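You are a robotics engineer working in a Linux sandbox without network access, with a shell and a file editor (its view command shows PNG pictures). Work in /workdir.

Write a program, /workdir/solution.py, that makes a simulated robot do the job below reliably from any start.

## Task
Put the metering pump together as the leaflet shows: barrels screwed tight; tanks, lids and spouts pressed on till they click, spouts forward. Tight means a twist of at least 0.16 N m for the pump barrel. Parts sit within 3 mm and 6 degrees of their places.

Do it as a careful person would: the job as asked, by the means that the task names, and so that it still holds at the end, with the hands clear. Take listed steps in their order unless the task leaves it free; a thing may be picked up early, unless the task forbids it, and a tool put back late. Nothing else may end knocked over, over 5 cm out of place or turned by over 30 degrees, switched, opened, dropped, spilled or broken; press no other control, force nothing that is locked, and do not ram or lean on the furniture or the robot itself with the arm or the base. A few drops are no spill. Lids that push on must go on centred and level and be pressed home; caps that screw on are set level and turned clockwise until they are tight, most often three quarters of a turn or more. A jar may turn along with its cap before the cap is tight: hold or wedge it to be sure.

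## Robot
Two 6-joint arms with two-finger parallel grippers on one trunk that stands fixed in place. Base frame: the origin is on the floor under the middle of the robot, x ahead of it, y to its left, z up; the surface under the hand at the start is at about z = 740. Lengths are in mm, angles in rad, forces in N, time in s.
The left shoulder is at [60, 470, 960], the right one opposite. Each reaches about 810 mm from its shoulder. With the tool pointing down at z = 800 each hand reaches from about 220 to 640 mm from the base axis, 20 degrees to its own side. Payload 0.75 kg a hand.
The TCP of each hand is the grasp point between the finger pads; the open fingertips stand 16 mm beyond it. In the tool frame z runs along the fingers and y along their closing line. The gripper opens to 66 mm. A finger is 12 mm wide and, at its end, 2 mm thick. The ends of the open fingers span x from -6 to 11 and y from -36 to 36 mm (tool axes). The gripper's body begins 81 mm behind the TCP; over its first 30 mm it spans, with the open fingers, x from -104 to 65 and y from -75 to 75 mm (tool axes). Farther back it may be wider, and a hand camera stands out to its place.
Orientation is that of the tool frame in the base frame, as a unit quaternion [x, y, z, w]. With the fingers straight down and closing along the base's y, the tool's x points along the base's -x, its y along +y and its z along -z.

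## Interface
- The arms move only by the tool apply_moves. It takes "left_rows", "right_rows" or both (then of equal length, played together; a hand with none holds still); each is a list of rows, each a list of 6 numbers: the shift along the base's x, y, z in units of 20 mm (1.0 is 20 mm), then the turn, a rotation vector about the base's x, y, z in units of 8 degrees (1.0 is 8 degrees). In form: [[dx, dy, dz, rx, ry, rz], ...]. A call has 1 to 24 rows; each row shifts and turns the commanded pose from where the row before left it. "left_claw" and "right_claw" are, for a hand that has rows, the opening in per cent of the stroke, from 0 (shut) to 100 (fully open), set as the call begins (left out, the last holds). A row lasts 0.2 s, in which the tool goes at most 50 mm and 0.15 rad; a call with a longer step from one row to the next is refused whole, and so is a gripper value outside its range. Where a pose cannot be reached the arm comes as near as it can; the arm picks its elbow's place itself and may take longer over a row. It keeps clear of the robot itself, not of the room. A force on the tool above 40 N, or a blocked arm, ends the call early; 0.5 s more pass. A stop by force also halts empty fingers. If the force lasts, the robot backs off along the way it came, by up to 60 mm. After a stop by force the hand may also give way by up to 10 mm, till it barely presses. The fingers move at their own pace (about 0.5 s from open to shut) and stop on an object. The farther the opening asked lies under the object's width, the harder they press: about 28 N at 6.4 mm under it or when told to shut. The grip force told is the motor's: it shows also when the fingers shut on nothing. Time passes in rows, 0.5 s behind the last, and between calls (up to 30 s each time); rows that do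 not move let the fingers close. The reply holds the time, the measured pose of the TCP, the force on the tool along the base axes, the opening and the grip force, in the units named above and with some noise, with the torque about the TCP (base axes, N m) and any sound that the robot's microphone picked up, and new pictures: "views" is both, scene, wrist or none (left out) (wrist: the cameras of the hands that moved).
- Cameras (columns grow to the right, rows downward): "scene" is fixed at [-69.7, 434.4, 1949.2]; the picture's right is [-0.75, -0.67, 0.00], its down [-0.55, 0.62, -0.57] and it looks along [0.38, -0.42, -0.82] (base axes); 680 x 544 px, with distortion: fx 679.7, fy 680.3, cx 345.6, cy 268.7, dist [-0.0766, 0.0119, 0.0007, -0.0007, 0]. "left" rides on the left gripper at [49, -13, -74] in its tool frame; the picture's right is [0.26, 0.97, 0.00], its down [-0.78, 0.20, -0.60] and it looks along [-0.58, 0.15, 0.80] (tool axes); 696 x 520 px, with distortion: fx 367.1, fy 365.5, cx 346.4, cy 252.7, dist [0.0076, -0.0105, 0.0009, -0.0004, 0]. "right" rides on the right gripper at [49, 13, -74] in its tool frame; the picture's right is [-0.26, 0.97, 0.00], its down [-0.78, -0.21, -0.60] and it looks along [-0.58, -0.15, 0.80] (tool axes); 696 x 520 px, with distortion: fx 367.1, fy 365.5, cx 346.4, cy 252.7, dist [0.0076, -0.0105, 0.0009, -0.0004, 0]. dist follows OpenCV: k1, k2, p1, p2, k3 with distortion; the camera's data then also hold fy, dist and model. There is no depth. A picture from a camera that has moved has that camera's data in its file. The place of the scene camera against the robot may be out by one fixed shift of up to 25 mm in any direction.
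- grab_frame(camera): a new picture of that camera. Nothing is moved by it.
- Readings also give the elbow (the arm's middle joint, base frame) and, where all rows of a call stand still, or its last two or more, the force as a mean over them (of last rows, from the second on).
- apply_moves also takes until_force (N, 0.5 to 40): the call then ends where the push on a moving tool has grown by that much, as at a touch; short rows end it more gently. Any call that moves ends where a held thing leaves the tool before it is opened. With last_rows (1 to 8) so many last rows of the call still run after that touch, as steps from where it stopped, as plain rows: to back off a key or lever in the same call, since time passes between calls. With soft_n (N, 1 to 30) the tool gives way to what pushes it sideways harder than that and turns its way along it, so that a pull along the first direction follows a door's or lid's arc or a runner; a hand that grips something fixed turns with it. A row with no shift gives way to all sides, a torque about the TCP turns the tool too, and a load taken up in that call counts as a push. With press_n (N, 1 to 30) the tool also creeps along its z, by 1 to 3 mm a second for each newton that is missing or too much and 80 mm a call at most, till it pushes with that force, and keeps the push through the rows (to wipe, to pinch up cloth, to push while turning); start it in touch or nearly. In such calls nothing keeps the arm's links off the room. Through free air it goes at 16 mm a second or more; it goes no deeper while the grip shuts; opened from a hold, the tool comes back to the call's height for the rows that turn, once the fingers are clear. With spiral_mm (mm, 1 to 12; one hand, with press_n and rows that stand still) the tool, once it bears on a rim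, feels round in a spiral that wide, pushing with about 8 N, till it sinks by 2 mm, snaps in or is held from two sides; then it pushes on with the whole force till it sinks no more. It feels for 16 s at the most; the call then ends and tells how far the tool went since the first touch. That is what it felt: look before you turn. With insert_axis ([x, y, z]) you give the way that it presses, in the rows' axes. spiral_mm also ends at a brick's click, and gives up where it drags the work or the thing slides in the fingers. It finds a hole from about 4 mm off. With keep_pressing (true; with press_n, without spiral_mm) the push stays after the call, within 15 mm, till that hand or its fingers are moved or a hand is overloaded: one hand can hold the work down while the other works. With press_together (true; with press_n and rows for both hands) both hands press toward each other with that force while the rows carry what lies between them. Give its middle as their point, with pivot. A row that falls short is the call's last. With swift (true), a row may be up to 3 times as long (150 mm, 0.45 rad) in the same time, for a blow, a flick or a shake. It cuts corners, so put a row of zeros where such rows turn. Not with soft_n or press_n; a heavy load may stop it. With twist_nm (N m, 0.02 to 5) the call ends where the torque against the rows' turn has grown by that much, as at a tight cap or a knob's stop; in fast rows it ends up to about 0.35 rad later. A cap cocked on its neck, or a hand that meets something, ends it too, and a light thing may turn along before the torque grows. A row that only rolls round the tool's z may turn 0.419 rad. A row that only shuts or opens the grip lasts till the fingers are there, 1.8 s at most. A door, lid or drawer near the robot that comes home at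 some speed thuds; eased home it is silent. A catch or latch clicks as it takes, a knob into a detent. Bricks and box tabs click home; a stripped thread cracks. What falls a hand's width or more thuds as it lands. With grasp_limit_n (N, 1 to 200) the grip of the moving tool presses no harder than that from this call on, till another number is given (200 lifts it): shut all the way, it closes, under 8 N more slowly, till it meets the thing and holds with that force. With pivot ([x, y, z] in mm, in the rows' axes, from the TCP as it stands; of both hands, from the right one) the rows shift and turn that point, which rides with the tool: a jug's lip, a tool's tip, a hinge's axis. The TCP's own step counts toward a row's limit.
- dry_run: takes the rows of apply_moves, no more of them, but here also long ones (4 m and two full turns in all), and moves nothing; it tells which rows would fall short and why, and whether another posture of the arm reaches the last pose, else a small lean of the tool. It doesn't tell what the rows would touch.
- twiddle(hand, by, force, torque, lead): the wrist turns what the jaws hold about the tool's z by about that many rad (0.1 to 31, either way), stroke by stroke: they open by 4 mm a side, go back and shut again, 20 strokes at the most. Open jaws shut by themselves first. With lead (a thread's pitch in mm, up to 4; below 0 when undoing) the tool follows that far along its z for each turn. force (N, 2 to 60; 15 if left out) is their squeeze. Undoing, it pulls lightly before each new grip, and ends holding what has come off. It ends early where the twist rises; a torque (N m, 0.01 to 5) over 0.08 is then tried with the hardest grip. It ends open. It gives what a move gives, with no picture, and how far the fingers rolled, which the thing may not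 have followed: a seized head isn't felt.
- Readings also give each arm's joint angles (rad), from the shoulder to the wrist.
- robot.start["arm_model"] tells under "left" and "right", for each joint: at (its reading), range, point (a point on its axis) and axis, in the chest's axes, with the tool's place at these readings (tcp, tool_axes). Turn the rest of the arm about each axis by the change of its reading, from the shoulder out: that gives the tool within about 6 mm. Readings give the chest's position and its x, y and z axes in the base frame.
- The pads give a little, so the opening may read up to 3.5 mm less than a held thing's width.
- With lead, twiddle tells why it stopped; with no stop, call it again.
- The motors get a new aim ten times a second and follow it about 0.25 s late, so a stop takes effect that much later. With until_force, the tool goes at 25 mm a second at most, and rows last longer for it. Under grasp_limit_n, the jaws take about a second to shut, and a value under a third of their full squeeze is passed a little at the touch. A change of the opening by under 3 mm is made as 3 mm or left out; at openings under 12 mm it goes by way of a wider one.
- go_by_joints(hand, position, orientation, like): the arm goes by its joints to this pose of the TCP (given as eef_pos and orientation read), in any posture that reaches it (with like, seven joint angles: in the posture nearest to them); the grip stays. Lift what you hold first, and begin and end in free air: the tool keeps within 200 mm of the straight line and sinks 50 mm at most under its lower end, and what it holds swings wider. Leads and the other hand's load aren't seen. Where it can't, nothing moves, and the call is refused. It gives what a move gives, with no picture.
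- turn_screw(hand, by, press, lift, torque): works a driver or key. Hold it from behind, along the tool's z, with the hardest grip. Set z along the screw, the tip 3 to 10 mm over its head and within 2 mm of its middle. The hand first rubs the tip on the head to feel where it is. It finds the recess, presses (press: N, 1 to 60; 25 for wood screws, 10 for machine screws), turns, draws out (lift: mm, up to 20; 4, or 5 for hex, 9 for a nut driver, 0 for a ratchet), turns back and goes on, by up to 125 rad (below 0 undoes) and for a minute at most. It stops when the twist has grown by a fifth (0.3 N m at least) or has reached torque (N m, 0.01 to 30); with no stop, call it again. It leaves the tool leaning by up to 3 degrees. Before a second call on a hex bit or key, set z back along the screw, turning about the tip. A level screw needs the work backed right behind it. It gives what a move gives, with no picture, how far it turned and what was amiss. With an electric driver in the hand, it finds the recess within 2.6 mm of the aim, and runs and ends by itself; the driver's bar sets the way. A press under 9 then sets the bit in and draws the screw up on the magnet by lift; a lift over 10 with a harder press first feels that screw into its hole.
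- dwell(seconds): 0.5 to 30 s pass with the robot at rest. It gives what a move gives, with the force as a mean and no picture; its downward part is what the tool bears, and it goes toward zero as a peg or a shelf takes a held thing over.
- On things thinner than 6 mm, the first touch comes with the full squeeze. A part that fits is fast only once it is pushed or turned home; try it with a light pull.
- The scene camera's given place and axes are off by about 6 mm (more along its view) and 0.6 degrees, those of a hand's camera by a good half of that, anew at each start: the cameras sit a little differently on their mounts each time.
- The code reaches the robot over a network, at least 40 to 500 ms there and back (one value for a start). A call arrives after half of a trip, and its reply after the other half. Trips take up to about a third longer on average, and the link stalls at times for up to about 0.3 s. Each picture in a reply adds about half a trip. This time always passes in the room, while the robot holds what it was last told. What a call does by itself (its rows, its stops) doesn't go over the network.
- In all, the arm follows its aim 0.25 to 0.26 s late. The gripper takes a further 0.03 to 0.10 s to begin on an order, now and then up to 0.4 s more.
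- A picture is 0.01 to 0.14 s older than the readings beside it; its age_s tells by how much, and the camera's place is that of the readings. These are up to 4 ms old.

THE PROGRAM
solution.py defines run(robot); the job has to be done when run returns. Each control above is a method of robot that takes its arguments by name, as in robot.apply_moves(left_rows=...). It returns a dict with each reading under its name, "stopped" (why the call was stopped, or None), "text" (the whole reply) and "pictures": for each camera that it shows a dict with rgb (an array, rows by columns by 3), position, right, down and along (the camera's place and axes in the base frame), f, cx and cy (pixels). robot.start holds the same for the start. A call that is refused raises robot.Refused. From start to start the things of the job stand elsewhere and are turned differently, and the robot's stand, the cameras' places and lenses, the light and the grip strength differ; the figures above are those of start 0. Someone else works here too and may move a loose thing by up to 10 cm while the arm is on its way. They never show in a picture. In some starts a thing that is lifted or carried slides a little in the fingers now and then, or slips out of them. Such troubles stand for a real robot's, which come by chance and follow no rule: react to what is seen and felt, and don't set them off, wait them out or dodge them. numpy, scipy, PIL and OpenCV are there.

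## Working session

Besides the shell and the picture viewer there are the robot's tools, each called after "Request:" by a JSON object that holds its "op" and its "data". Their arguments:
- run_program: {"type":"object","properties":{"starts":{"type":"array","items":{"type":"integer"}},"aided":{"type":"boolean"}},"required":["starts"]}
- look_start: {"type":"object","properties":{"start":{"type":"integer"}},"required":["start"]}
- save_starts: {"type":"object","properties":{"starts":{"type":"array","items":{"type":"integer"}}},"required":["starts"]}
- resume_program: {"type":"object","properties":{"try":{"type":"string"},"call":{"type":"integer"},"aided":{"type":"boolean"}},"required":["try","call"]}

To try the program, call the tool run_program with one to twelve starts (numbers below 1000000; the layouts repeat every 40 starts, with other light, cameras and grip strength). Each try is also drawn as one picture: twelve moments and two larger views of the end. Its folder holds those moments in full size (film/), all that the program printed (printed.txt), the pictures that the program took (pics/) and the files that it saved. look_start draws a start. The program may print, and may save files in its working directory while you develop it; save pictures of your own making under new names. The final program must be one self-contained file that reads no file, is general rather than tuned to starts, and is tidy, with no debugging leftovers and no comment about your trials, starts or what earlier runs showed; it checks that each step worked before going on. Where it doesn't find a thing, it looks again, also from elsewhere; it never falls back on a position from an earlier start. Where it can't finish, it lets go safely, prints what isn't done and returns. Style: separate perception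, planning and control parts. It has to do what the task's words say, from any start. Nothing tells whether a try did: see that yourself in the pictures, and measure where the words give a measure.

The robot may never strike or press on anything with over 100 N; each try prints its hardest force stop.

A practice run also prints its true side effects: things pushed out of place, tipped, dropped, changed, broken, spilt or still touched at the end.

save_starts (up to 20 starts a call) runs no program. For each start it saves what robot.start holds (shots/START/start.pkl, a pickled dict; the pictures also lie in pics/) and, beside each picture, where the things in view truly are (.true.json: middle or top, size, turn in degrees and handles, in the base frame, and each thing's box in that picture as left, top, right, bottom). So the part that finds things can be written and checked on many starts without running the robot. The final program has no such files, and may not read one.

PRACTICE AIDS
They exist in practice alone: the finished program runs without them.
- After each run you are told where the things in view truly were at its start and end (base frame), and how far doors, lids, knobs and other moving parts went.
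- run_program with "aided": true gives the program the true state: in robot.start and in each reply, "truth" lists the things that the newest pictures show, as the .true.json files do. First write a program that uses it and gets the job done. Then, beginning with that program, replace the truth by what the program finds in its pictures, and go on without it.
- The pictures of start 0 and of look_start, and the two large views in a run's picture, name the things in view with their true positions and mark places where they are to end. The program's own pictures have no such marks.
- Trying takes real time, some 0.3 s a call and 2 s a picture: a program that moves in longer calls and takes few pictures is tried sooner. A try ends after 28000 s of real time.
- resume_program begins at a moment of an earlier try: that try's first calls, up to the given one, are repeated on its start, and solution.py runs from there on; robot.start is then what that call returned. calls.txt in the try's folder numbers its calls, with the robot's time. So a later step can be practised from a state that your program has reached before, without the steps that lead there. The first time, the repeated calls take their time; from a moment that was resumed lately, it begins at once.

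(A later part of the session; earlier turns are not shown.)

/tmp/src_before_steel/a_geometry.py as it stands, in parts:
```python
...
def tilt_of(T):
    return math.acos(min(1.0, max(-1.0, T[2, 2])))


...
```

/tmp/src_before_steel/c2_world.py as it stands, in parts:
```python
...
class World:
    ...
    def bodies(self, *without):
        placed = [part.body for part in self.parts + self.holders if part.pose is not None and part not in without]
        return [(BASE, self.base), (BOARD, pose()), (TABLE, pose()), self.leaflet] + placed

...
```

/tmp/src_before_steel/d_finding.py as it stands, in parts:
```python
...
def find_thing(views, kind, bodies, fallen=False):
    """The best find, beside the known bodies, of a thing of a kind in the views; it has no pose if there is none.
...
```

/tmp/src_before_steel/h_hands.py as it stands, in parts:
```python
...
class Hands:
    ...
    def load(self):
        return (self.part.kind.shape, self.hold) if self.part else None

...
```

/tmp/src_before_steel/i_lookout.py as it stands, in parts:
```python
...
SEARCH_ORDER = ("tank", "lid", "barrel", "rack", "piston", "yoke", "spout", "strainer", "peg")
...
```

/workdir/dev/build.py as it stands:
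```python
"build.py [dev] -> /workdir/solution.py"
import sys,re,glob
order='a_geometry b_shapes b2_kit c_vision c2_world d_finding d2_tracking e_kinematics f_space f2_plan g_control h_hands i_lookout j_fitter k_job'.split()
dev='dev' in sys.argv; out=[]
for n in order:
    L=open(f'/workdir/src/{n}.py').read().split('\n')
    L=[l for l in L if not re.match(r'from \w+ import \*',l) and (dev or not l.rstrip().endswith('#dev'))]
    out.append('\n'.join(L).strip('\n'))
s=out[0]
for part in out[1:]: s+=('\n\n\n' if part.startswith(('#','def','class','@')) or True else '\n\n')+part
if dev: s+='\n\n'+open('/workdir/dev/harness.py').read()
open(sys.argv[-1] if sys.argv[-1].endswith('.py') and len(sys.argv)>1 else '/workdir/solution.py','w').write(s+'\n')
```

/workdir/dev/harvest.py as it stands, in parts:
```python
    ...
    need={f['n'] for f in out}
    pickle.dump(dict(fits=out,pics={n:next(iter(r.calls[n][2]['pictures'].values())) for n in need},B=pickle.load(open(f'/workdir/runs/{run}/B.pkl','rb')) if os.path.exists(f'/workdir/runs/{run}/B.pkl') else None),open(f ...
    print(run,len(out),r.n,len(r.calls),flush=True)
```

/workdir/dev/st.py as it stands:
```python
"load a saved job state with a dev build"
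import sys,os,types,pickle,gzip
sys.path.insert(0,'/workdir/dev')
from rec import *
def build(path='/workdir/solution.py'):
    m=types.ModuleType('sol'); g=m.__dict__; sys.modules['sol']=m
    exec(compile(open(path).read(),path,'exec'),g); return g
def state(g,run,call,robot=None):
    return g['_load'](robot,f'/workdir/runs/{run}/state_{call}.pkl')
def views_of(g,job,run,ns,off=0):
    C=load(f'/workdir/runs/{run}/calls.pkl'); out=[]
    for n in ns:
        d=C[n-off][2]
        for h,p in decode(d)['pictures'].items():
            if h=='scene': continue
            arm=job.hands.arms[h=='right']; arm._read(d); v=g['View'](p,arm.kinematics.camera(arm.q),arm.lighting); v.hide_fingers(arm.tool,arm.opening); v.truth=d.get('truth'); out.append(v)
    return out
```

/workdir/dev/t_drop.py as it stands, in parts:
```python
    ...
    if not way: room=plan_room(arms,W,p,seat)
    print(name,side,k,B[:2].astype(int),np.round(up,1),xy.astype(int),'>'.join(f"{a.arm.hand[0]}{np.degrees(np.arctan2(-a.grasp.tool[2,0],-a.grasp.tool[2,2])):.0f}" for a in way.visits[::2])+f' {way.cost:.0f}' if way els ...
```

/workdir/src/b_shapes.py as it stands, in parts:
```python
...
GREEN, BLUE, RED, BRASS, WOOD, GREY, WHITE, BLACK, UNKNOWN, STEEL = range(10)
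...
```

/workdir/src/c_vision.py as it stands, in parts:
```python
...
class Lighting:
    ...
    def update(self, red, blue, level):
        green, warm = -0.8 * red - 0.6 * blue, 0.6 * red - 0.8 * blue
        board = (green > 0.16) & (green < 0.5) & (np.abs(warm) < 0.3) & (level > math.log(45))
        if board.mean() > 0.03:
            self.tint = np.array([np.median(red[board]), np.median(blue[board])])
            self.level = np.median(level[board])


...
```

```bash
cd /workdir/dev; cat > t_survey.py <<'E'
import sys,time,glob; sys.path.insert(0,'/workdir/dev')
from st import *
g=build(); globals().update({k:v for k,v in g.items() if k[0]!='_' and k not in('run','load')})
for run in sys.argv[1:]:
    st=min(int(f.split('_')[-1][:-4]) for f in glob.glob(f'/workdir/runs/{run}/state_*')); job=state(g,run,st); vs=views_of(g,job,run,range(4,st+1)); W=job.world
    B=pickle.load(open(f'/workdir/runs/{run}/B.pkl','rb')); tr=[t for v in vs for t in v.truth or []]
    old={p:p.pose for p in W.parts+W.holders}
    for p in old: p.pose=None
    print('==',run,len(vs),end=' '); t0=time.time()
    for p in sorted(old,key=lambda p:SEARCH_ORDER.index(p.kind.family)):
        f=find_thing(vs,p.kind,W.bodies()); p.pose=f.pose
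        if f.pose is None: print(p.kind.family[:4],'NONE',end='; '); continue
        d=min(np.linalg.norm(np.array(t['centre'])-B-p.centre) for t in tr) if p.kind.colour!=WOOD else 0
        print(p.kind.family[:4],f'{f.merit:.2f}',f'{d:.0f}'+(f' t{np.degrees(tilt_of(f.pose)):.0f}' if tilt_of(f.pose)>0.05 else ''),end='; ')
    print(f'{time.time()-t0:.0f}s',flush=True)
E
(OMP_NUM_THREADS=1 python t_survey.py 027_start13 027_start15 027_start10 023_start4 > /tmp/a.log 2>&1 &) ; OMP_NUM_THREADS=1 python t_survey.py 027_start17 027_start8 023_start17 027_start2; sleep 5; cat /tmp/a.log
```

```text
== 027_start17 24 tank 0.75 1; tank 0.77 1; lid 0.72 1; lid 0.76 1; barr 0.87 0; barr 0.86 1; rack 0.71 0; pist 0.51 1; pist 0.55 1; yoke 0.79 2; spou 0.53 1; spou 0.52 1; stra 0.55 1; stra 0.53 1; peg 0.63 0; peg 0.47 0; 41s
== 027_start8 24 tank 0.79 1; tank 0.79 1; lid 0.76 1; lid 0.79 1; barr 0.91 1; barr 0.91 1; rack 0.67 0; pist 0.48 1; pist 0.43 1; yoke 0.81 1; spou 0.52 1; spou 0.51 1; stra 0.47 2 t3; stra 0.41 1; peg 0.74 0; peg 0.61 0; 25s
== 023_start17 24 tank 0.72 1; tank 0.77 0; lid 0.72 1; lid 0.75 1; barr 0.86 0; barr 0.87 1; rack 0.70 0; pist 0.50 1; pist 0.55 1; yoke 0.79 2; spou 0.51 3; spou NONE; stra 0.50 0; stra 0.49 1; peg 0.57 0; peg 0.49 0; peg NONE; peg NONE; 47s
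== 027_start2 24 tank 0.70 0; tank 0.83 0; lid 0.67 1; lid 0.86 0; barr 0.86 0; barr 0.89 0; rack 0.62 0; pist 0.45 1; pist 0.57 1; yoke 0.77 1; spou 0.52 1; spou 0.51 2; stra 0.48 2; stra 0.46 1; peg 0.76 0; 31s
== 027_start13 24 tank 0.57 2; tank 0.66 1; lid 0.74 1; lid 0.74 1; barr 0.84 0; barr 0.83 1 t92; rack 0.61 0; pist 0.45 1; pist 0.51 1; yoke 0.72 2; spou 0.48 1; spou 0.42 2; stra 0.43 0; stra 0.37 1; peg 0.47 0; peg 0.44 0; 43s
== 027_start15 24 tank 0.68 1; tank 0.73 1; lid 0.79 1; lid 0.87 1; barr 0.87 0; barr 0.84 2; rack 0.76 0; pist 0.49 1; pist 0.58 1; yoke 0.77 1; spou 0.53 1; spou 0.51 1; stra 0.48 2; stra 0.43 2; peg 0.73 0; peg 0.65 0; 33s
== 027_start10 27 tank 0.56 1; tank 0.76 1 t89; lid 0.76 1; lid 0.85 1; barr 0.74 0; barr 0.87 1 t92; rack 0.71 0; pist 0.47 1; pist 0.53 1; yoke 0.71 2; spou 0.48 2; spou 0.36 2; stra 0.48 1; stra 0.47 1; peg 0.47 0; peg 0.42 0; 40s
```

```bash
cd /workdir; echo "dict(barrel=0.2,strainer=0.25,tank=0.2,lid=0.3,piston=0.3,yoke=0.3,spout=0.5)" > dev/sabotage.txt; python dev/build.py dev; cp solution.py dev/sol029.py; cp -r src dev/src029; rm -rf runs/01[0-8]_*/pics runs/02[0-6]_*/pics; df -h /workdir | tail -1
```

```text
/dev/vda        252G  6.8G   75G   9% /
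```

Request:
{"op": "run_program", "data": {"starts": [6,14,33,5,18,38,24,17], "aided": true}}

```text
start 6: the program ran to its end; ended at 2429 s after 1328 calls; force stops 0; side effects: none; picture: runs/029_start6/film.png
truly, at the start (base frame, mm): strainer middle [649.0, -234.0, 767.0], turned -20.0 degrees; piston middle [420.0, -250.0, 795.0], turned 90.0 degrees; strainer middle [709.0, -261.0, 746.0], turned 91.0 degrees; piston middle [420.0, -310.0, 795.0], turned 90.0 degrees; yoke middle [676.0, 321.0, 770.0], turned -93.0 degrees; resin tank middle [609.0, 148.0, 797.0], turned -170.0 degrees; tank lid middle [509.0, 292.0, 759.0], turned 107.0 degrees; pump barrel middle [424.0, 148.0, 779.0], turned 58.0 degrees; spout middle [408.0, 301.0, 785.0], turned -170.0 degrees; hardener tank middle [654.0, -411.0, 797.0], turned 101.0 degrees; tank lid middle [517.0, -325.0, 759.0], turned 24.0 degrees; pump barrel middle [552.0, -445.0, 779.0], turned -51.0 degrees; spout middle [473.0, 218.0, 785.0], turned 82.0 degrees; pump base middle [485.0, -50.0, 770.0], turned -90.0 degrees; green carrying board middle [520.0, -50.0, 751.0], turned -90.0 degrees
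truly, at the end (base frame, mm): piston middle [468.0, -5.0, 836.0], turned 43.0 degrees; piston middle [468.0, -95.0, 836.0], turned 104.0 degrees; yoke middle [468.0, -50.0, 885.0], turned -90.0 degrees; resin tank middle [538.0, -5.0, 828.0], turned -170.0 degrees; tank lid middle [538.0, -5.0, 878.0], turned -178.0 degrees; pump barrel middle [468.0, -5.0, 809.0], turned 104.0 degrees; spout middle [397.0, -71.0, 815.0], turned -89.0 degrees; hardener tank middle [538.0, -95.0, 828.0], turned 146.0 degrees; tank lid middle [538.0, -95.0, 878.0], turned 38.0 degrees; pump barrel middle [468.0, -95.0, 809.0], turned 24.0 degrees; spout middle [397.0, -30.0, 815.0], turned -90.0 degrees
Setback: the strainer has slid in the fingers.
Setback: the strainer has slid in the fingers.
Setback: the yoke has slid in the fingers.
Setback: the spout slipped out of the fingers.
Setback: the spout slipped out of the fingers.
The metering pump is assembled.

start 14: the program ran to its end; ended at 4633 s after 1875 calls; force stops 0; side effects: none; picture: runs/029_start14/film.png
truly, at the start (base frame, mm): strainer middle [503.0, -279.0, 767.0], turned 107.0 degrees; piston middle [420.0, -250.0, 795.0], turned 90.0 degrees; strainer middle [490.0, -389.0, 767.0], turned -146.0 degrees; piston middle [420.0, -310.0, 795.0], turned 90.0 degrees; yoke middle [520.0, 280.0, 770.0], turned -90.0 degrees; resin tank middle [586.0, 136.0, 797.0], turned -122.0 degrees; tank lid middle [616.0, 280.0, 759.0], turned -154.0 degrees; pump barrel middle [689.0, 122.0, 779.0], turned 78.0 degrees; spout middle [583.0, 204.0, 785.0], turned -84.0 degrees; hardener tank middle [503.0, -230.0, 797.0], turned -164.0 degrees; tank lid middle [588.0, -417.0, 759.0], turned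 176.0 degrees; pump barrel middle [688.0, -376.0, 779.0], turned 37.0 degrees; spout middle [461.0, 185.0, 785.0], turned 2.0 degrees; pump base middle [485.0, -50.0, 770.0], turned -90.0 degrees; green carrying board middle [520.0, -50.0, 751.0], turned -90.0 degrees
truly, at the end (base frame, mm): strainer middle [537.0, -4.0, 797.0], turned 17.0 degrees; strainer middle [434.0, -376.0, 768.0], turned -165.0 degrees; yoke middle [520.0, 280.0, 770.0], turned -90.0 degrees; resin tank middle [401.0, 142.0, 797.0], turned 177.0 degrees; tank lid middle [616.0, 280.0, 759.0], turned -154.0 degrees; pump barrel middle [467.0, -5.0, 809.0], turned 109.0 degrees; spout middle [583.0, 204.0, 785.0], turned -84.0 degrees; hardener tank middle [503.0, -230.0, 797.0], turned -164.0 degrees; tank lid middle [588.0, -417.0, 759.0], turned 176.0 degrees; pump barrel middle [467.0, -95.0, 809.0], turned 134.0 degrees; spout middle [461.0, 185.0, 785.0], turned 2.0 degrees
Setback: the right arm was stopped (stopped in row 8 (right hand): the held thing left the tool; the commanded pose is now the measured one).
Setback: the red barrel slipped out of the fingers.
Setback: the strainer slipped out of the fingers.
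Setback: the strainer cannot be brought to its place.
Setback: the strainer was not found.
Setback: the strainer was not found.
Setback: the strainer was not found.
Setback: the strainer is no longer where it was.
Setback: the strainer was not found.
Setback: the strainer was not found.
Setback: the strainer cannot be brought to its place.
Setback: the strainer was not found.
Setback: the strainer cannot be brought to its place.
Setback: the strainer cannot be brought to its place.
Setback: the strainer cannot be brought to its place.
Setback: the strainer was not found.
Setback: the strainer cannot be brought to its place.
Setback: the strainer cannot be brought to its place.
Setback: the strainer was not found.
Setback: the strainer cannot be brought to its place.
Setback: the strainer cannot be brought to its place.
Setback: the strainer was not found.
Setback: the strainer was not found.
Setback: the strainer is no longer where it was.
Setback: the strainer cannot be brought to its place.
Setback: the strainer cannot be brought to its place.
Giving up: the strainer cannot be brought to its place.
Not mounted: strainer, resin tank, hardener tank, blue lid, red lid, blue piston, red piston, yoke, spout, spout.

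start 33: the program ran to its end; ended at 2390 s after 1247 calls; force stops 0; side effects: none; picture: runs/029_start33/film.png
truly, at the start (base frame, mm): strainer middle [463.0, -144.0, 767.0], turned -131.0 degrees; piston middle [420.0, -200.0, 795.0], turned 90.0 degrees; strainer middle [557.0, -328.0, 767.0], turned 165.0 degrees; piston middle [420.0, -260.0, 795.0], turned 90.0 degrees; yoke middle [679.0, 270.0, 770.0], turned -96.0 degrees; resin tank middle [605.0, 192.0, 797.0], turned -87.0 degrees; tank lid middle [590.0, 397.0, 759.0], turned -71.0 degrees; pump barrel middle [683.0, 170.0, 779.0], turned 64.0 degrees; spout middle [418.0, 384.0, 785.0], turned -45.0 degrees; hardener tank middle [546.0, -258.0, 797.0], turned -74.0 degrees; tank lid middle [605.0, -384.0, 759.0], turned -164.0 degrees; pump barrel middle [514.0, -133.0, 779.0], turned -83.0 degrees; spout middle [502.0, 370.0, 785.0], turned -89.0 degrees; pump base middle [485.0, 0.0, 770.0], turned -90.0 degrees; green carrying board middle [520.0, 0.0, 751.0], turned -90.0 degrees
truly, at the end (base frame, mm): piston middle [467.0, 45.0, 836.0], turned 89.0 degrees; piston middle [467.0, -45.0, 836.0], turned -81.0 degrees; yoke middle [467.0, 0.0, 885.0], turned -90.0 degrees; resin tank middle [537.0, 45.0, 828.0], turned -120.0 degrees; tank lid middle [537.0, 45.0, 878.0], turned -56.0 degrees; pump barrel middle [467.0, 45.0, 809.0], turned 4.0 degrees; spout middle [396.0, -20.0, 815.0], turned -90.0 degrees; hardener tank middle [537.0, -45.0, 828.0], turned -103.0 degrees; tank lid middle [537.0, -45.0, 878.0], turned -165.0 degrees; pump barrel middle [467.0, -45.0, 809.0], turned -55.0 degrees; spout middle [396.0, 20.0, 815.0], turned -90.0 degrees
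Setback: the resin tank slipped out of the fingers.
Setback: the resin tank is no longer where it was.
Setback: the hardener tank slipped out of the fingers.
Setback: the blue piston slipped out of the fingers.
Setback: something is in the way to the blue piston.
Setback: the red piston slipped out of the fingers.
Setback: the spout slipped out of the fingers.
The metering pump is assembled.

start 5: the program ran to its end; ended at 2972 s after 1339 calls; force stops 0; side effects: none; picture: runs/029_start5/film.png
truly, at the start (base frame, mm): strainer middle [395.0, -67.0, 767.0], turned -76.0 degrees; piston middle [320.0, -50.0, 795.0], turned 90.0 degrees; strainer middle [457.0, -234.0, 767.0], turned -53.0 degrees; piston middle [320.0, -110.0, 795.0], turned 90.0 degrees; yoke middle [452.0, 451.0, 770.0], turned -19.0 degrees; resin tank middle [559.0, 363.0, 797.0], turned -156.0 degrees; tank lid middle [563.0, 480.0, 759.0], turned -4.0 degrees; pump barrel middle [416.0, 327.0, 779.0], turned 138.0 degrees; spout middle [346.0, 531.0, 785.0], turned -113.0 degrees; hardener tank middle [399.0, -179.0, 797.0], turned -55.0 degrees; tank lid middle [542.0, -205.0, 759.0], turned -85.0 degrees; pump barrel middle [382.0, -105.0, 779.0], turned -4.0 degrees; spout middle [341.0, 380.0, 785.0], turned -40.0 degrees; pump base middle [385.0, 150.0, 770.0], turned -90.0 degrees; green carrying board middle [420.0, 150.0, 751.0], turned -90.0 degrees; pump leaflet middle [714.0, 63.0, 873.0], turned -88.0 degrees
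truly, at the end (base frame, mm): piston middle [367.0, 195.0, 836.0], turned 105.0 degrees; piston middle [367.0, 105.0, 836.0], turned -108.0 degrees; yoke middle [368.0, 150.0, 885.0], turned -90.0 degrees; resin tank middle [437.0, 195.0, 828.0], turned -171.0 degrees; tank lid middle [437.0, 195.0, 878.0], turned -34.0 degrees; pump barrel middle [367.0, 195.0, 809.0], turned 139.0 degrees; spout middle [296.0, 171.0, 815.0], turned -90.0 degrees; hardener tank middle [437.0, 105.0, 828.0], turned -160.0 degrees; tank lid middle [437.0, 105.0, 878.0], turned -27.0 degrees; pump barrel middle [367.0, 105.0, 809.0], turned 161.0 degrees; spout middle [296.0, 130.0, 815.0], turned -90.0 degrees
Setback: the strainer slipped out of the fingers.
Setback: the red lid is no longer where it was.
Setback: the red lid slipped out of the fingers.
Setback: the red piston slipped out of the fingers.
Setback: the left arm was stopped (out of reach).
Setback: the right arm was stopped (out of reach).
Setback: the red piston cannot be brought to its place.
Setback: something is in the way to the red piston.
Setback: the left arm was stopped (out of reach).
Setback: the red piston cannot be brought to its place.
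Setback: the right arm was stopped (out of reach).
Setback: the red piston cannot be brought to its place.
Setback: the yoke slipped out of the fingers.
The metering pump is assembled.

start 18: the program ran to its end; ended at 2759 s after 1470 calls; force stops 0; side effects: none; picture: runs/029_start18/film.png
truly, at the start (base frame, mm): strainer middle [430.0, -341.0, 767.0], turned 43.0 degrees; piston middle [370.0, -300.0, 795.0], turned 90.0 degrees; strainer middle [638.0, -422.0, 767.0], turned -31.0 degrees; piston middle [370.0, -360.0, 795.0], turned 90.0 degrees; yoke middle [447.0, 263.0, 770.0], turned -110.0 degrees; resin tank middle [539.0, 114.0, 797.0], turned 118.0 degrees; tank lid middle [546.0, 251.0, 759.0], turned 61.0 degrees; pump barrel middle [405.0, 111.0, 779.0], turned 32.0 degrees; spout middle [364.0, 270.0, 785.0], turned -90.0 degrees; hardener tank middle [495.0, -405.0, 797.0], turned 173.0 degrees; tank lid middle [509.0, -319.0, 759.0], turned 1.0 degrees; pump barrel middle [432.0, -246.0, 779.0], turned 66.0 degrees; spout middle [364.0, 200.0, 785.0], turned -90.0 degrees; pump base middle [435.0, -100.0, 770.0], turned -90.0 degrees; green carrying board middle [470.0, -100.0, 751.0], turned -90.0 degrees; pump leaflet middle [800.0, -182.0, 873.0], turned -79.0 degrees
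truly, at the end (base frame, mm): piston middle [418.0, -56.0, 836.0], turned 84.0 degrees; piston middle [417.0, -145.0, 836.0], turned 5.0 degrees; yoke middle [418.0, -101.0, 885.0], turned 90.0 degrees; resin tank middle [488.0, -56.0, 828.0], turned 148.0 degrees; tank lid middle [488.0, -56.0, 878.0], turned 121.0 degrees; pump barrel middle [418.0, -55.0, 809.0], turned 92.0 degrees; spout middle [347.0, -80.0, 815.0], turned -90.0 degrees; hardener tank middle [488.0, -146.0, 828.0], turned -157.0 degrees; tank lid middle [488.0, -146.0, 878.0], turned 2.0 degrees; pump barrel middle [418.0, -145.0, 809.0], turned 102.0 degrees; spout middle [346.0, -121.0, 815.0], turned -90.0 degrees; teal t-shirt middle [707.0, 568.0, 786.0], its own corners (two of the hem, then the upper outer ends) [[712.0, 596.0, 786.0], [614.0, 558.0, 741.0], [690.0, 594.0, 741.0], [780.0, 449.0, 741.0]], the middle of its top edge [695.0, 539.0, 747.0], 12% lying open
Setback: the strainer slipped out of the fingers.
Setback: the red lid slipped out of the fingers.
Setback: the red piston slipped out of the fingers.
Setback: the yoke did not go home.
Setback: the spout has slid in the fingers.
Setback: the spout has slid in the fingers.
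Setback: the spout does not point forward.
Setback: the spout does not point forward.
The metering pump is assembled.

start 38: the program ran to its end; ended at 2319 s after 1079 calls; force stops 0; side effects: none; picture: runs/029_start38/film.png
truly, at the start (base frame, mm): strainer middle [647.0, -315.0, 757.0], turned -63.0 degrees; piston middle [370.0, -300.0, 795.0], turned 90.0 degrees; strainer middle [389.0, -265.0, 767.0], turned -164.0 degrees; piston middle [370.0, -360.0, 795.0], turned 90.0 degrees; yoke middle [470.0, 230.0, 770.0], turned -90.0 degrees; resin tank middle [560.0, 110.0, 797.0], turned -90.0 degrees; tank lid middle [597.0, 240.0, 759.0], turned -179.0 degrees; pump barrel middle [465.0, 100.0, 779.0], turned 90.0 degrees; spout middle [509.0, 127.0, 785.0], turned 0.0 degrees; hardener tank middle [578.0, -282.0, 797.0], turned -121.0 degrees; tank lid middle [479.0, -354.0, 759.0], turned 3.0 degrees; pump barrel middle [689.0, -334.0, 755.0], turned -95.0 degrees; spout middle [569.0, 168.0, 785.0], turned 80.0 degrees; pump base middle [435.0, -100.0, 770.0], turned -90.0 degrees; green carrying board middle [470.0, -100.0, 751.0], turned -90.0 degrees
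truly, at the end (base frame, mm): piston middle [417.0, -55.0, 836.0], turned 46.0 degrees; piston middle [417.0, -145.0, 836.0], turned 121.0 degrees; yoke middle [418.0, -100.0, 885.0], turned -90.0 degrees; resin tank middle [487.0, -55.0, 827.0], turned -75.0 degrees; tank lid middle [487.0, -55.0, 878.0], turned -165.0 degrees; pump barrel middle [417.0, -55.0, 809.0], turned 105.0 degrees; spout middle [346.0, -121.0, 815.0], turned -89.0 degrees; hardener tank middle [487.0, -145.0, 828.0], turned -107.0 degrees; tank lid middle [487.0, -145.0, 878.0], turned 18.0 degrees; pump barrel middle [417.0, -145.0, 809.0], turned 24.0 degrees; spout middle [346.0, -79.0, 815.0], turned -90.0 degrees; teal t-shirt middle [707.0, 568.0, 786.0], its own corners (two of the hem, then the upper outer ends) [[712.0, 596.0, 786.0], [614.0, 558.0, 741.0], [690.0, 594.0, 741.0], [780.0, 449.0, 741.0]], the middle of its top edge [695.0, 539.0, 747.0], 12% lying open
Setback: the blue piston slipped out of the fingers.
Setback: the yoke slipped out of the fingers.
The metering pump is assembled.

start 24: the program ran to its end; ended at 2107 s after 1087 calls; force stops 0; side effects: none; picture: runs/029_start24/film.png
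truly, at the start (base frame, mm): strainer middle [408.0, -206.0, 767.0], turned 75.0 degrees; piston middle [320.0, -50.0, 795.0], turned 90.0 degrees; strainer middle [529.0, -128.0, 767.0], turned 7.0 degrees; piston middle [320.0, -110.0, 795.0], turned 90.0 degrees; yoke middle [531.0, 541.0, 770.0], turned 21.0 degrees; resin tank middle [306.0, 325.0, 797.0], turned -97.0 degrees; tank lid middle [571.0, 375.0, 759.0], turned 70.0 degrees; pump barrel middle [381.0, 331.0, 779.0], turned -10.0 degrees; spout middle [479.0, 378.0, 785.0], turned -74.0 degrees; hardener tank middle [552.0, -7.0, 797.0], turned -120.0 degrees; tank lid middle [468.0, -224.0, 759.0], turned -59.0 degrees; pump barrel middle [422.0, -82.0, 779.0], turned 126.0 degrees; spout middle [426.0, 454.0, 785.0], turned 79.0 degrees; pump base middle [385.0, 150.0, 770.0], turned -90.0 degrees; green carrying board middle [420.0, 150.0, 751.0], turned -90.0 degrees
truly, at the end (base frame, mm): piston middle [367.0, 195.0, 836.0], turned 105.0 degrees; piston middle [367.0, 105.0, 836.0], turned 24.0 degrees; yoke middle [368.0, 151.0, 885.0], turned -90.0 degrees; resin tank middle [437.0, 195.0, 828.0], turned -139.0 degrees; tank lid middle [437.0, 195.0, 878.0], turned 40.0 degrees; pump barrel middle [367.0, 195.0, 809.0], turned -9.0 degrees; spout middle [296.0, 131.0, 815.0], turned -94.0 degrees; hardener tank middle [437.0, 105.0, 828.0], turned -121.0 degrees; tank lid middle [437.0, 105.0, 878.0], turned -179.0 degrees; pump barrel middle [367.0, 105.0, 809.0], turned -129.0 degrees; spout middle [296.0, 171.0, 815.0], turned -90.0 degrees
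Setback: the strainer slipped out of the fingers.
Setback: the resin tank is no longer where it was.
Setback: the resin tank slipped out of the fingers.
Setback: the red lid slipped out of the fingers.
Setback: the red piston slipped out of the fingers.
The metering pump is assembled.

start 17: the program ran to its end; ended at 2514 s after 1156 calls; force stops 0; side effects: none; picture: runs/029_start17/film.png
truly, at the start (base frame, mm): strainer middle [563.0, -354.0, 767.0], turned -1.0 degrees; piston middle [320.0, -350.0, 795.0], turned 90.0 degrees; strainer middle [453.0, -290.0, 767.0], turned 176.0 degrees; piston middle [320.0, -410.0, 795.0], turned 90.0 degrees; yoke middle [539.0, 145.0, 770.0], turned -177.0 degrees; resin tank middle [551.0, 59.0, 797.0], turned -5.0 degrees; tank lid middle [500.0, 222.0, 759.0], turned 30.0 degrees; pump barrel middle [324.0, 32.0, 779.0], turned 34.0 degrees; spout middle [423.0, 131.0, 785.0], turned 5.0 degrees; hardener tank middle [487.0, -500.0, 797.0], turned 158.0 degrees; tank lid middle [401.0, -433.0, 759.0], turned 61.0 degrees; pump barrel middle [487.0, -436.0, 779.0], turned -123.0 degrees; spout middle [360.0, 149.0, 785.0], turned 155.0 degrees; pump base middle [385.0, -150.0, 770.0], turned -90.0 degrees; green carrying board middle [420.0, -150.0, 751.0], turned -90.0 degrees; pump leaflet middle [727.0, -72.0, 873.0], turned -95.0 degrees
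truly, at the end (base frame, mm): piston middle [367.0, -106.0, 836.0], turned 118.0 degrees; piston middle [367.0, -195.0, 836.0], turned 9.0 degrees; yoke middle [366.0, -150.0, 885.0], turned 90.0 degrees; resin tank middle [437.0, -106.0, 828.0], turned -51.0 degrees; tank lid middle [437.0, -106.0, 878.0], turned 90.0 degrees; pump barrel middle [367.0, -106.0, 809.0], turned 51.0 degrees; spout middle [296.0, -171.0, 815.0], turned -89.0 degrees; hardener tank middle [437.0, -196.0, 828.0], turned -172.0 degrees; tank lid middle [437.0, -196.0, 878.0], turned 125.0 degrees; pump barrel middle [367.0, -196.0, 809.0], turned -137.0 degrees; spout middle [296.0, -130.0, 815.0], turned -91.0 degrees; teal t-shirt middle [657.0, 518.0, 786.0], its own corners (two of the hem, then the upper outer ends) [[662.0, 546.0, 786.0], [564.0, 508.0, 741.0], [640.0, 544.0, 741.0], [730.0, 399.0, 741.0]], the middle of its top edge [645.0, 489.0, 747.0], 12% lying open
Setback: the strainer slipped out of the fingers.
Setback: the red lid is no longer where it was.
Setback: the red lid slipped out of the fingers.
Setback: the red piston slipped out of the fingers.
Setback: something is in the way to the red piston.
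Setback: the yoke slipped out of the fingers.
Setback: the yoke has slid in the fingers.
The metering pump is assembled.
```

```bash
cd /workdir; ls; ls dev; wc -l src/*.py; cat dev/sabotage.txt; ls runs | tail -12
```

```text
dev
pics
runs
shots
solution.py
src
start0
__pycache__
an1.py
an10.py
an11.py
an12.py
an13.py
an14.py
an15.py
an16.py
an2.py
an3.py
an4.py
an5.py
an6.py
an7.py
an8.py
arm1.py
ba0.py
base1.py
base2.py
base3.py
build.py
cal.py
crop1.py
crop2.py
crop3.py
dims.py
ed.py
exp1.py
exp10.py
exp11.py
exp12.py
exp13.py
exp14.py
exp2.py
exp3.py
exp4.py
exp5.py
exp6.py
exp7.py
exp8.py
exp9.py
fake.py
fingfit.py
fitset.py
harness.py
harvest.py
hull1.py
kin0.py
layouts.py
mont.py
parts1.py
parts2.py
parts3.py
parts4.py
parts5.py
pic.py
plot.py
rec.py
replay.py
resume.txt
sabotage.txt
servo.py
sol027.py
sol029.py
src027
src029
st.py
t_base.py
t_drop.py
t_drops.py
t_find.py
t_fing.py
t_held.py
t_held2.py
t_hold.py
t_p3.py
t_plan.py
t_plan2.py
t_post.py
t_survey.py
util.py
views1.py
   107 src/a_geometry.py
   108 src/b2_kit.py
   107 src/b_shapes.py
    91 src/c2_world.py
   285 src/c_vision.py
    93 src/d2_tracking.py
   222 src/d_finding.py
   102 src/e_kinematics.py
   288 src/f2_plan.py
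   176 src/f_space.py
   157 src/g_control.py
   157 src/h_hands.py
   160 src/i_lookout.py
   273 src/j_fitter.py
   124 src/k_job.py
  2450 total
dict(barrel=0.2,strainer=0.25,tank=0.2,lid=0.3,piston=0.3,yoke=0.3,spout=0.5)
027_start2
027_start20
027_start8
028_start2
029_start14
029_start17
029_start18
029_start24
029_start33
029_start38
029_start5
029_start6
```

```bash
cd /workdir; cat src/a_geometry.py src/b_shapes.py src/b2_kit.py
```

```text
import contextlib
import copy
import functools
import itertools
import math
import re
from dataclasses import dataclass, replace
from operator import attrgetter, itemgetter

import cv2
import numpy as np
from scipy.optimize import least_squares
from scipy.spatial import ConvexHull
from scipy.spatial.transform import Rotation

# =============================================================================================
# Geometry
# =============================================================================================

X, Y, Z = np.eye(3)
DOWN = np.diag([-1.0, 1.0, -1.0])


def unit(v):
    return v / (np.linalg.norm(v, axis=-1, keepdims=True) + 1e-12)


def rot_y(angle):
    c, s = math.cos(angle), math.sin(angle)
    return np.array([[c, 0, s], [0, 1, 0], [-s, 0, c]])


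def rot_z(angle):
    c, s = math.cos(angle), math.sin(angle)
    return np.array([[c, -s, 0], [s, c, 0], [0, 0, 1]])


def from_rotvec(v):
    return cv2.Rodrigues(np.array(v, float))[0]


def to_rotvec(R):
    sine = np.array([R[2, 1] - R[1, 2], R[0, 2] - R[2, 0], R[1, 0] - R[0, 1]]) / 2
    angle = math.atan2(math.hypot(*sine), (R.trace() - 1) / 2)
    return sine / np.sinc(angle / math.pi) if angle < 3 else Rotation.from_matrix(R).as_rotvec()


def align(a, b):
    """The smallest rotation that takes direction a to direction b."""
    axis = np.cross(a, b)
    if np.linalg.norm(axis) < 1e-9:
        return np.eye(3) if a @ b > 0 else from_rotvec(unit(np.cross(a, [0.6, 0.8, 0])) * math.pi)
    return from_rotvec(unit(axis) * math.atan2(np.linalg.norm(axis), a @ b))


def wrap(angle):
    return (angle + math.pi) % (2 * math.pi) - math.pi


def pose(p=(0, 0, 0), R=None):
    T = np.eye(4)
    T[:3, 3] = p
    if R is not None:
        T[:3, :3] = R
    return T


def inverse(T):
    return pose(-T[:3, :3].T @ T[:3, 3], T[:3, :3].T)


def move(T, points):
    return np.asarray(points) @ T[:3, :3].T + T[:3, 3]


def shifted(T, shift):
    return pose(T[:3, 3] + shift, T[:3, :3])


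def turned(T, R, pivot):
    return pose(pivot + R @ (T[:3, 3] - pivot), R @ T[:3, :3])


def displaced(T, step):
    """T shifted by step[:3] and turned about its own origin by step[3:], both in outer axes."""
    return pose(T[:3, 3] + step[:3], from_rotvec(step[3:]) @ T[:3, :3])


def difference(T, start):
    """The step for which displaced(start, step) is T."""
    return np.r_[T[:3, 3] - start[:3, 3], to_rotvec(T[:3, :3] @ start[:3, :3].T)]


def tilt_of(T):
    return math.acos(min(1.0, max(-1.0, T[2, 2])))


def yaw_of(T):
    return math.atan2(T[1, 0] - T[0, 1], T[0, 0] + T[1, 1])


def ramp(x, low, high):
    return np.clip((x - low) / (high - low), 0, 1)


TRACE=[] #dev
def trace(*a): [f(*a) for f in TRACE] #dev
from a_geometry import *
# =============================================================================================
# The kit: shapes of the parts and their places on the pump base (mm)
# =============================================================================================

GREEN, BLUE, RED, BRASS, WOOD, GREY, WHITE, BLACK, UNKNOWN, STEEL = range(10)


class Shape:
    """A union of cylinders (end, end, radius, material) and boxes (corner, corner, material)."""

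    def __init__(self, rods=(), boxes=()):
        self.foot = np.array([r[0] for r in rods], float).reshape(-1, 3)
        span = np.array([r[1] for r in rods], float).reshape(-1, 3) - self.foot
        self.axis, self.length = unit(span), np.linalg.norm(span, axis=1)
        self.radius = np.array([r[2] for r in rods], float)
        self.low = np.array([b[0] for b in boxes], float).reshape(-1, 3)
        self.high = np.array([b[1] for b in boxes], float).reshape(-1, 3)
        self.material = np.array([piece[-1] for piece in (*rods, *boxes)])
        self._sample_edges()
        self._sample_surface()
        ends = np.array([self.edge_points.min(0), self.edge_points.max(0)])
        self.centre, self.top = ends.mean(0), ends[1, 2]
        self.bound = np.linalg.norm(self.edge_points - self.centre, axis=1).max()

    def _sample_edges(self):
        """Points along the rims and box edges, and along the axes for the cylinders' flanks."""
        edges, flanks = [], []
        for k, (foot, axis, length, radius) in enumerate(
                zip(self.foot, self.axis, self.length, self.radius)):
            count = int(np.clip(radius * 4, 12, 72))
            angle = np.arange(count) * 2 * math.pi / count
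            out = np.c_[np.cos(angle), np.sin(angle), np.zeros(count)] @ align(Z, axis).T
            gap = 2 * math.pi * radius / count
            for height in (0, length) if length > 0.5 else (length,):
                edges += [(foot + axis * height + o * radius, np.cross(axis, o) * gap, k) for o in out]
            count = int(length / 2)
            flanks += [(foot + axis * length * (i + 0.5) / count, axis * length / count, k)
                       for i in range(count)]
        for k, (low, high) in enumerate(zip(self.low, self.high), len(self.foot)):
            for along, a, b in itertools.product(range(3), (0, 1), (0, 1)):
                count = int(np.clip((high - low)[along] / 2.5, 1, 50))
                step = np.eye(3)[along] * (high - low) / count
                start = low + np.roll([0, a, b], along) * (high - low)
                edges += [(start + step * (i + 0.5), step, k) for i in range(count)]
        self.edge_points, self.edge_steps, self.edge_pieces = map(np.array, zip(*edges))
        self.flanks = tuple(map(np.array, zip(*flanks))) if flanks else None

    def _sample_surface(self):
        """Points all over the cylinders and along the boxes' edges."""
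        points = [self.edge_points[self.edge_pieces >= len(self.foot)]]
        for foot, axis, length, radius in zip(self.foot, self.axis, self.length, self.radius):
            rings = [(radius, height) for height in np.linspace(0, length, int(length / 6) + 2)]
            rings += itertools.product(np.arange(radius - 6, 0, -6), (0, length))
            for size, height in rings:
                angle = np.linspace(0, 2 * math.pi, int(size) + 5, endpoint=False)
                ring = np.c_[np.cos(angle), np.sin(angle), 0 * angle] * size
                points.append(foot + axis * height + ring @ align(Z, axis).T)
        points = np.vstack(points)
        self.surface = points[self.distance(points) > -0.5]

    def edges(self, eye):
        """Points that may lie on an outline seen from the eye, their tangents and their pieces."""
        if self.flanks is None:
            return self.edge_points, self.edge_steps, self.edge_pieces
        centre, step, piece = self.flanks
        axis, radius = self.axis[piece], self.radius[piece, None]
        out = eye - centre
        out -= axis * (out * axis).sum(1, keepdims=True)
        ratio = np.minimum(radius / (np.linalg.norm(out, axis=1, keepdims=True) + 1e-9), 1)
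        middle = centre + unit(out) * radius * ratio
        side = np.cross(axis, unit(out)) * radius * np.sqrt(1 - ratio ** 2)
        return (np.vstack([self.edge_points, middle + side, middle - side]),
                np.vstack([self.edge_steps, step, step]), np.r_[self.edge_pieces, piece, piece])

    def cast(self, eye, rays):
        """How far each unit ray goes to the shape (inf if it misses), and the piece that it hits."""
        start = eye - self.foot
        start_along = (start * self.axis).sum(1)
        ray_along = rays @ self.axis.T + 1e-12
        a = np.maximum(1 - ray_along ** 2, 1e-12)
        b = rays @ start.T - ray_along * start_along
        c = (start ** 2).sum(1) - start_along ** 2 - self.radius ** 2
        root = np.sqrt(np.maximum(b * b - a * c, 0))
        caps = -start_along / ray_along, (self.length - start_along) / ray_along
        slabs = [(corner - eye) / (rays[:, None] + 1e-12) for corner in (self.low, self.high)]
        enter = np.hstack([np.maximum((-b - root) / a, np.minimum(*caps)), np.minimum(*slabs).max(2)])
        leave = np.hstack([np.minimum((-b + root) / a, np.maximum(*caps)), np.maximum(*slabs).min(2)])
        enter[(enter >= leave) | (enter < 0)] = np.inf
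        return enter.min(1), enter.argmin(1)

    def distance(self, points):
        """Signed distance of each point from the shape."""
        start = points[:, None] - self.foot
        along = (start * self.axis).sum(2)
        rods = np.stack([np.sqrt(np.maximum((start ** 2).sum(2) - along ** 2, 0)) - self.radius,
                         np.abs(along - self.length / 2) - self.length / 2], 2)
        boxes = np.maximum(self.low - points[:, None], points[:, None] - self.high)
        return np.hstack([np.linalg.norm(np.maximum(d, 0), axis=2) + np.minimum(d.max(2), 0)
                          for d in (rods, boxes)]).min(1)


def stack(sections, at=(0, 0)):
    """Upright cylinders (bottom, top, radius, material) on one axis."""
    return [((*at, bottom), (*at, top), radius, material) for bottom, top, radius, material in sections]


from b_shapes import *

PLATE_TOP, TABLE_TOP = 30.0, -10.0
SIDES = {BLUE: 1, RED: -1}
BOSS, SPIGOT, NIPPLE = np.array([-18.0, 45.0]), np.array([52.0, 45.0]), np.array([-68.0, 20.5])


def base_shape():
    rods = []
    for colour, boss_mark, boss, spigot_mark, spigot in ((BLUE, 21.3, 11.8, 30.8, 11.55), (RED, 19.3, 9.95, 24.75, 9.8)):
        side = [1, SIDES[colour]]
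        rods += stack([(30, 30.1, boss_mark, colour), (30, 39.5, boss, BRASS)], BOSS * side)
        rods += stack([(30, 30.1, spigot_mark, colour), (30, 40.7, spigot, BRASS)], SPIGOT * side)
        rods += stack([(30, 40, 3.9, BRASS)], NIPPLE * side)
    return Shape(rods, [((-83.6, -83.4, 6.6), (86.3, 83.4, 30), GREY), ((-95, -100, 0), (95, 100, 6.6), BLACK)])


BASE = base_shape()
BOARD = Shape(boxes=[((-135, -440, TABLE_TOP), (205, 440, 0), GREEN)])
TABLE = Shape(boxes=[((-400, -900, TABLE_TOP - 30), (600, 900, TABLE_TOP), GREY)])
LEAFLET = Shape(boxes=[((0, -210, 0), (2, 210, 282), WHITE)])
LEAFLET_ROOM = Shape(boxes=[((0, -450, 0), (2, 450, 282), UNKNOWN)])     # stands in till it is found
LEAFLET_LEAN = math.radians(20)
HEADROOM = 95.0     # no loose part stands higher


@dataclass(eq=False)
class Kind:
    """A kind of thing. Its frame has the origin in the middle of its foot and z along its axis."""
    name: str
    family: str
    colour: int             # by which it is looked for
    shape: Shape
    grips: tuple = ()       # (height on the axis, width there, depth beyond the TCP)
    seat: float = 0.0       # height of its foot over the foot of what it goes on
    entry: float = 0.0      # how far over its seat it meets the rim of its socket
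    catch: float = 0.0      # how far over its seat the thread or the catch stops it
    ups: tuple = (Z, X, -Z)     # its directions that can point up when it rests
    round: bool = True
    play: float = 14.0      # how much wider than it the fingers open at least

    def resting(self, up, step=15):
        """Its poses at rest on level ground at the origin, with a direction up, for each turn that differs."""
        R, on_end = align(unit(np.array(up)), Z), abs(up[2]) > 0.999
        middle = 0 * Z if on_end else R @ self.shape.centre * [1, 1, 0]
        level = pose(-middle - Z * (self.shape.surface @ R[2]).min(), R)
        angles = [0] if self.round and on_end else np.radians(np.arange(0, 360, step))
        return [pose(R=rot_z(angle)) @ level for angle in angles]


def barrel(name, colour, radius, bore):
    shape = Shape(stack([(0, 11, radius + 2.1, colour), (11, 57.5, radius, colour), (57.5, 57.6, bore, BLACK)]))
    return Kind(name, "barrel", colour, shape, [(44, 2 * radius, 3), (32, 2 * radius, 6)], PLATE_TOP, 9.5, 4.7)


def tank(name, colour, radius):
    shape = Shape(stack([(0, 13.6, radius, colour), (13.6, 94.2, radius, WHITE), (94.2, 94.3, radius - 3.1, UNKNOWN)]))
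    return Kind(name, "tank", colour, shape, [(72, 2 * radius, 3), (56, 2 * radius, 6)], PLATE_TOP, 10.7, 1)


def lid(name, colour, radius):
    shape = Shape(stack([(0, 6.5, radius - 5.5, colour), (6.5, 16.5, radius, colour), (16.5, 19, radius - 1.8, colour)]))
    return Kind(name, "lid", colour, shape, [(13, 2 * radius, 9), (10, 2 * radius, 12)], 89, 6, 3)


def piston(name, colour, radius):
    shape = Shape(stack([(0, 0.8, radius - 1, colour), (0.8, 3.7, radius, colour), (3.7, 5.8, radius, BLACK),
                         (5.8, 14.8, radius, colour), (14.8, 16.9, radius, BLACK), (16.9, 20.5, radius, colour),
                         (20.5, 21.5, radius - 1, colour), (21.5, 60, 3.9, GREY), (60, 73.5, 5.9, colour),
                         (73.5, 90, 2.93, GREY), (90, 91, 1.93, GREY)]))
    return Kind(name, "piston", colour, shape, [(67, 12, 6), (67, 12, 12.5), (66, 12, 15.5)], 10.6, 47.4,
                ups=(Z, (1, 0, (5.9 - radius) / 52)))


def strainer():
    shape = Shape(stack([(0, 13, 5.8, BRASS), (13, 29.4, 5.8, GREY), (29.4, 32.6, 5.8, BRASS)]))
    return Kind("strainer", "strainer", BRASS, shape, [(27, 12, 8), (24, 12, 12), (22, 12, 15.5)], PLATE_TOP, 10.7)


def yoke():
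    holes = [rod for side in (1, -1) for rod in stack([(14.6, 14.7, 3.66, BLACK)], (0, 44.6 * side))]
    shape = Shape(stack([(14.6, 26, 7, BLACK), (26, 36.8, 16.6, BLACK), (36.8, 39.5, 15, BLACK)]) + holes,
                  [((-10.7, -57.4, 0), (10.7, 57.4, 14.3), GREEN), ((-10.7, -57.4, 14.3), (10.7, 57.4, 14.6), GREY)])
    return Kind("yoke", "yoke", BLACK, shape, [(31, 34, 7), (29.5, 34, 12)], 74, 17,
                ups=(Z, (1, 0, 0.22), -Z), round=False)


def spout():
    tube = [(-out, 0, height) for out, height in
            ((0, 23.7), (0, 55), (3.1, 62.3), (10.5, 65.4), (41.4, 65.4), (46, 63.5), (47.9, 58.9), (47.9, 49.7))]
    shape = Shape(stack([(0, 23.7, 9.85, BLACK)]) + [(a, b, 3, STEEL) for a, b in zip(tube, tube[1:])])
    return Kind("spout", "spout", BLACK, shape, [(16, 20, 8.5), (15, 20, 12)], PLATE_TOP, 10, 1.5,
                ups=(Z, (0.09, 1, -0.09), (0.09, -1, -0.09)), round=False, play=9)


STRAINER, YOKE, SPOUT = strainer(), yoke(), spout()
THREAD_PITCH = 1.5
RESTING = ("strainer", "piston", "yoke")       # these have neither a thread nor a catch
RACK = Kind("rack", "rack", WOOD, Shape(boxes=[((-22.3, -115, 0), (22.3, 115, 12), WOOD)]), ups=(Z,), round=False)
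PEG = Kind("peg", "peg", WOOD, Shape(stack([(0, 12, 3.9, WOOD)])), ups=(Z,))
LEAFLET_STEPS = [
    [barrel("blue barrel", BLUE, 16.25, 9.95), barrel("red barrel", RED, 14.25, 7.45)],
    [STRAINER, STRAINER],
    [tank("resin tank", BLUE, 28), tank("hardener tank", RED, 22)],
    [lid("blue lid", BLUE, 28.8), lid("red lid", RED, 22.8)],
    [piston("blue piston", BLUE, 9), piston("red piston", RED, 6.45)],
    [YOKE],
    [SPOUT, SPOUT]]
```

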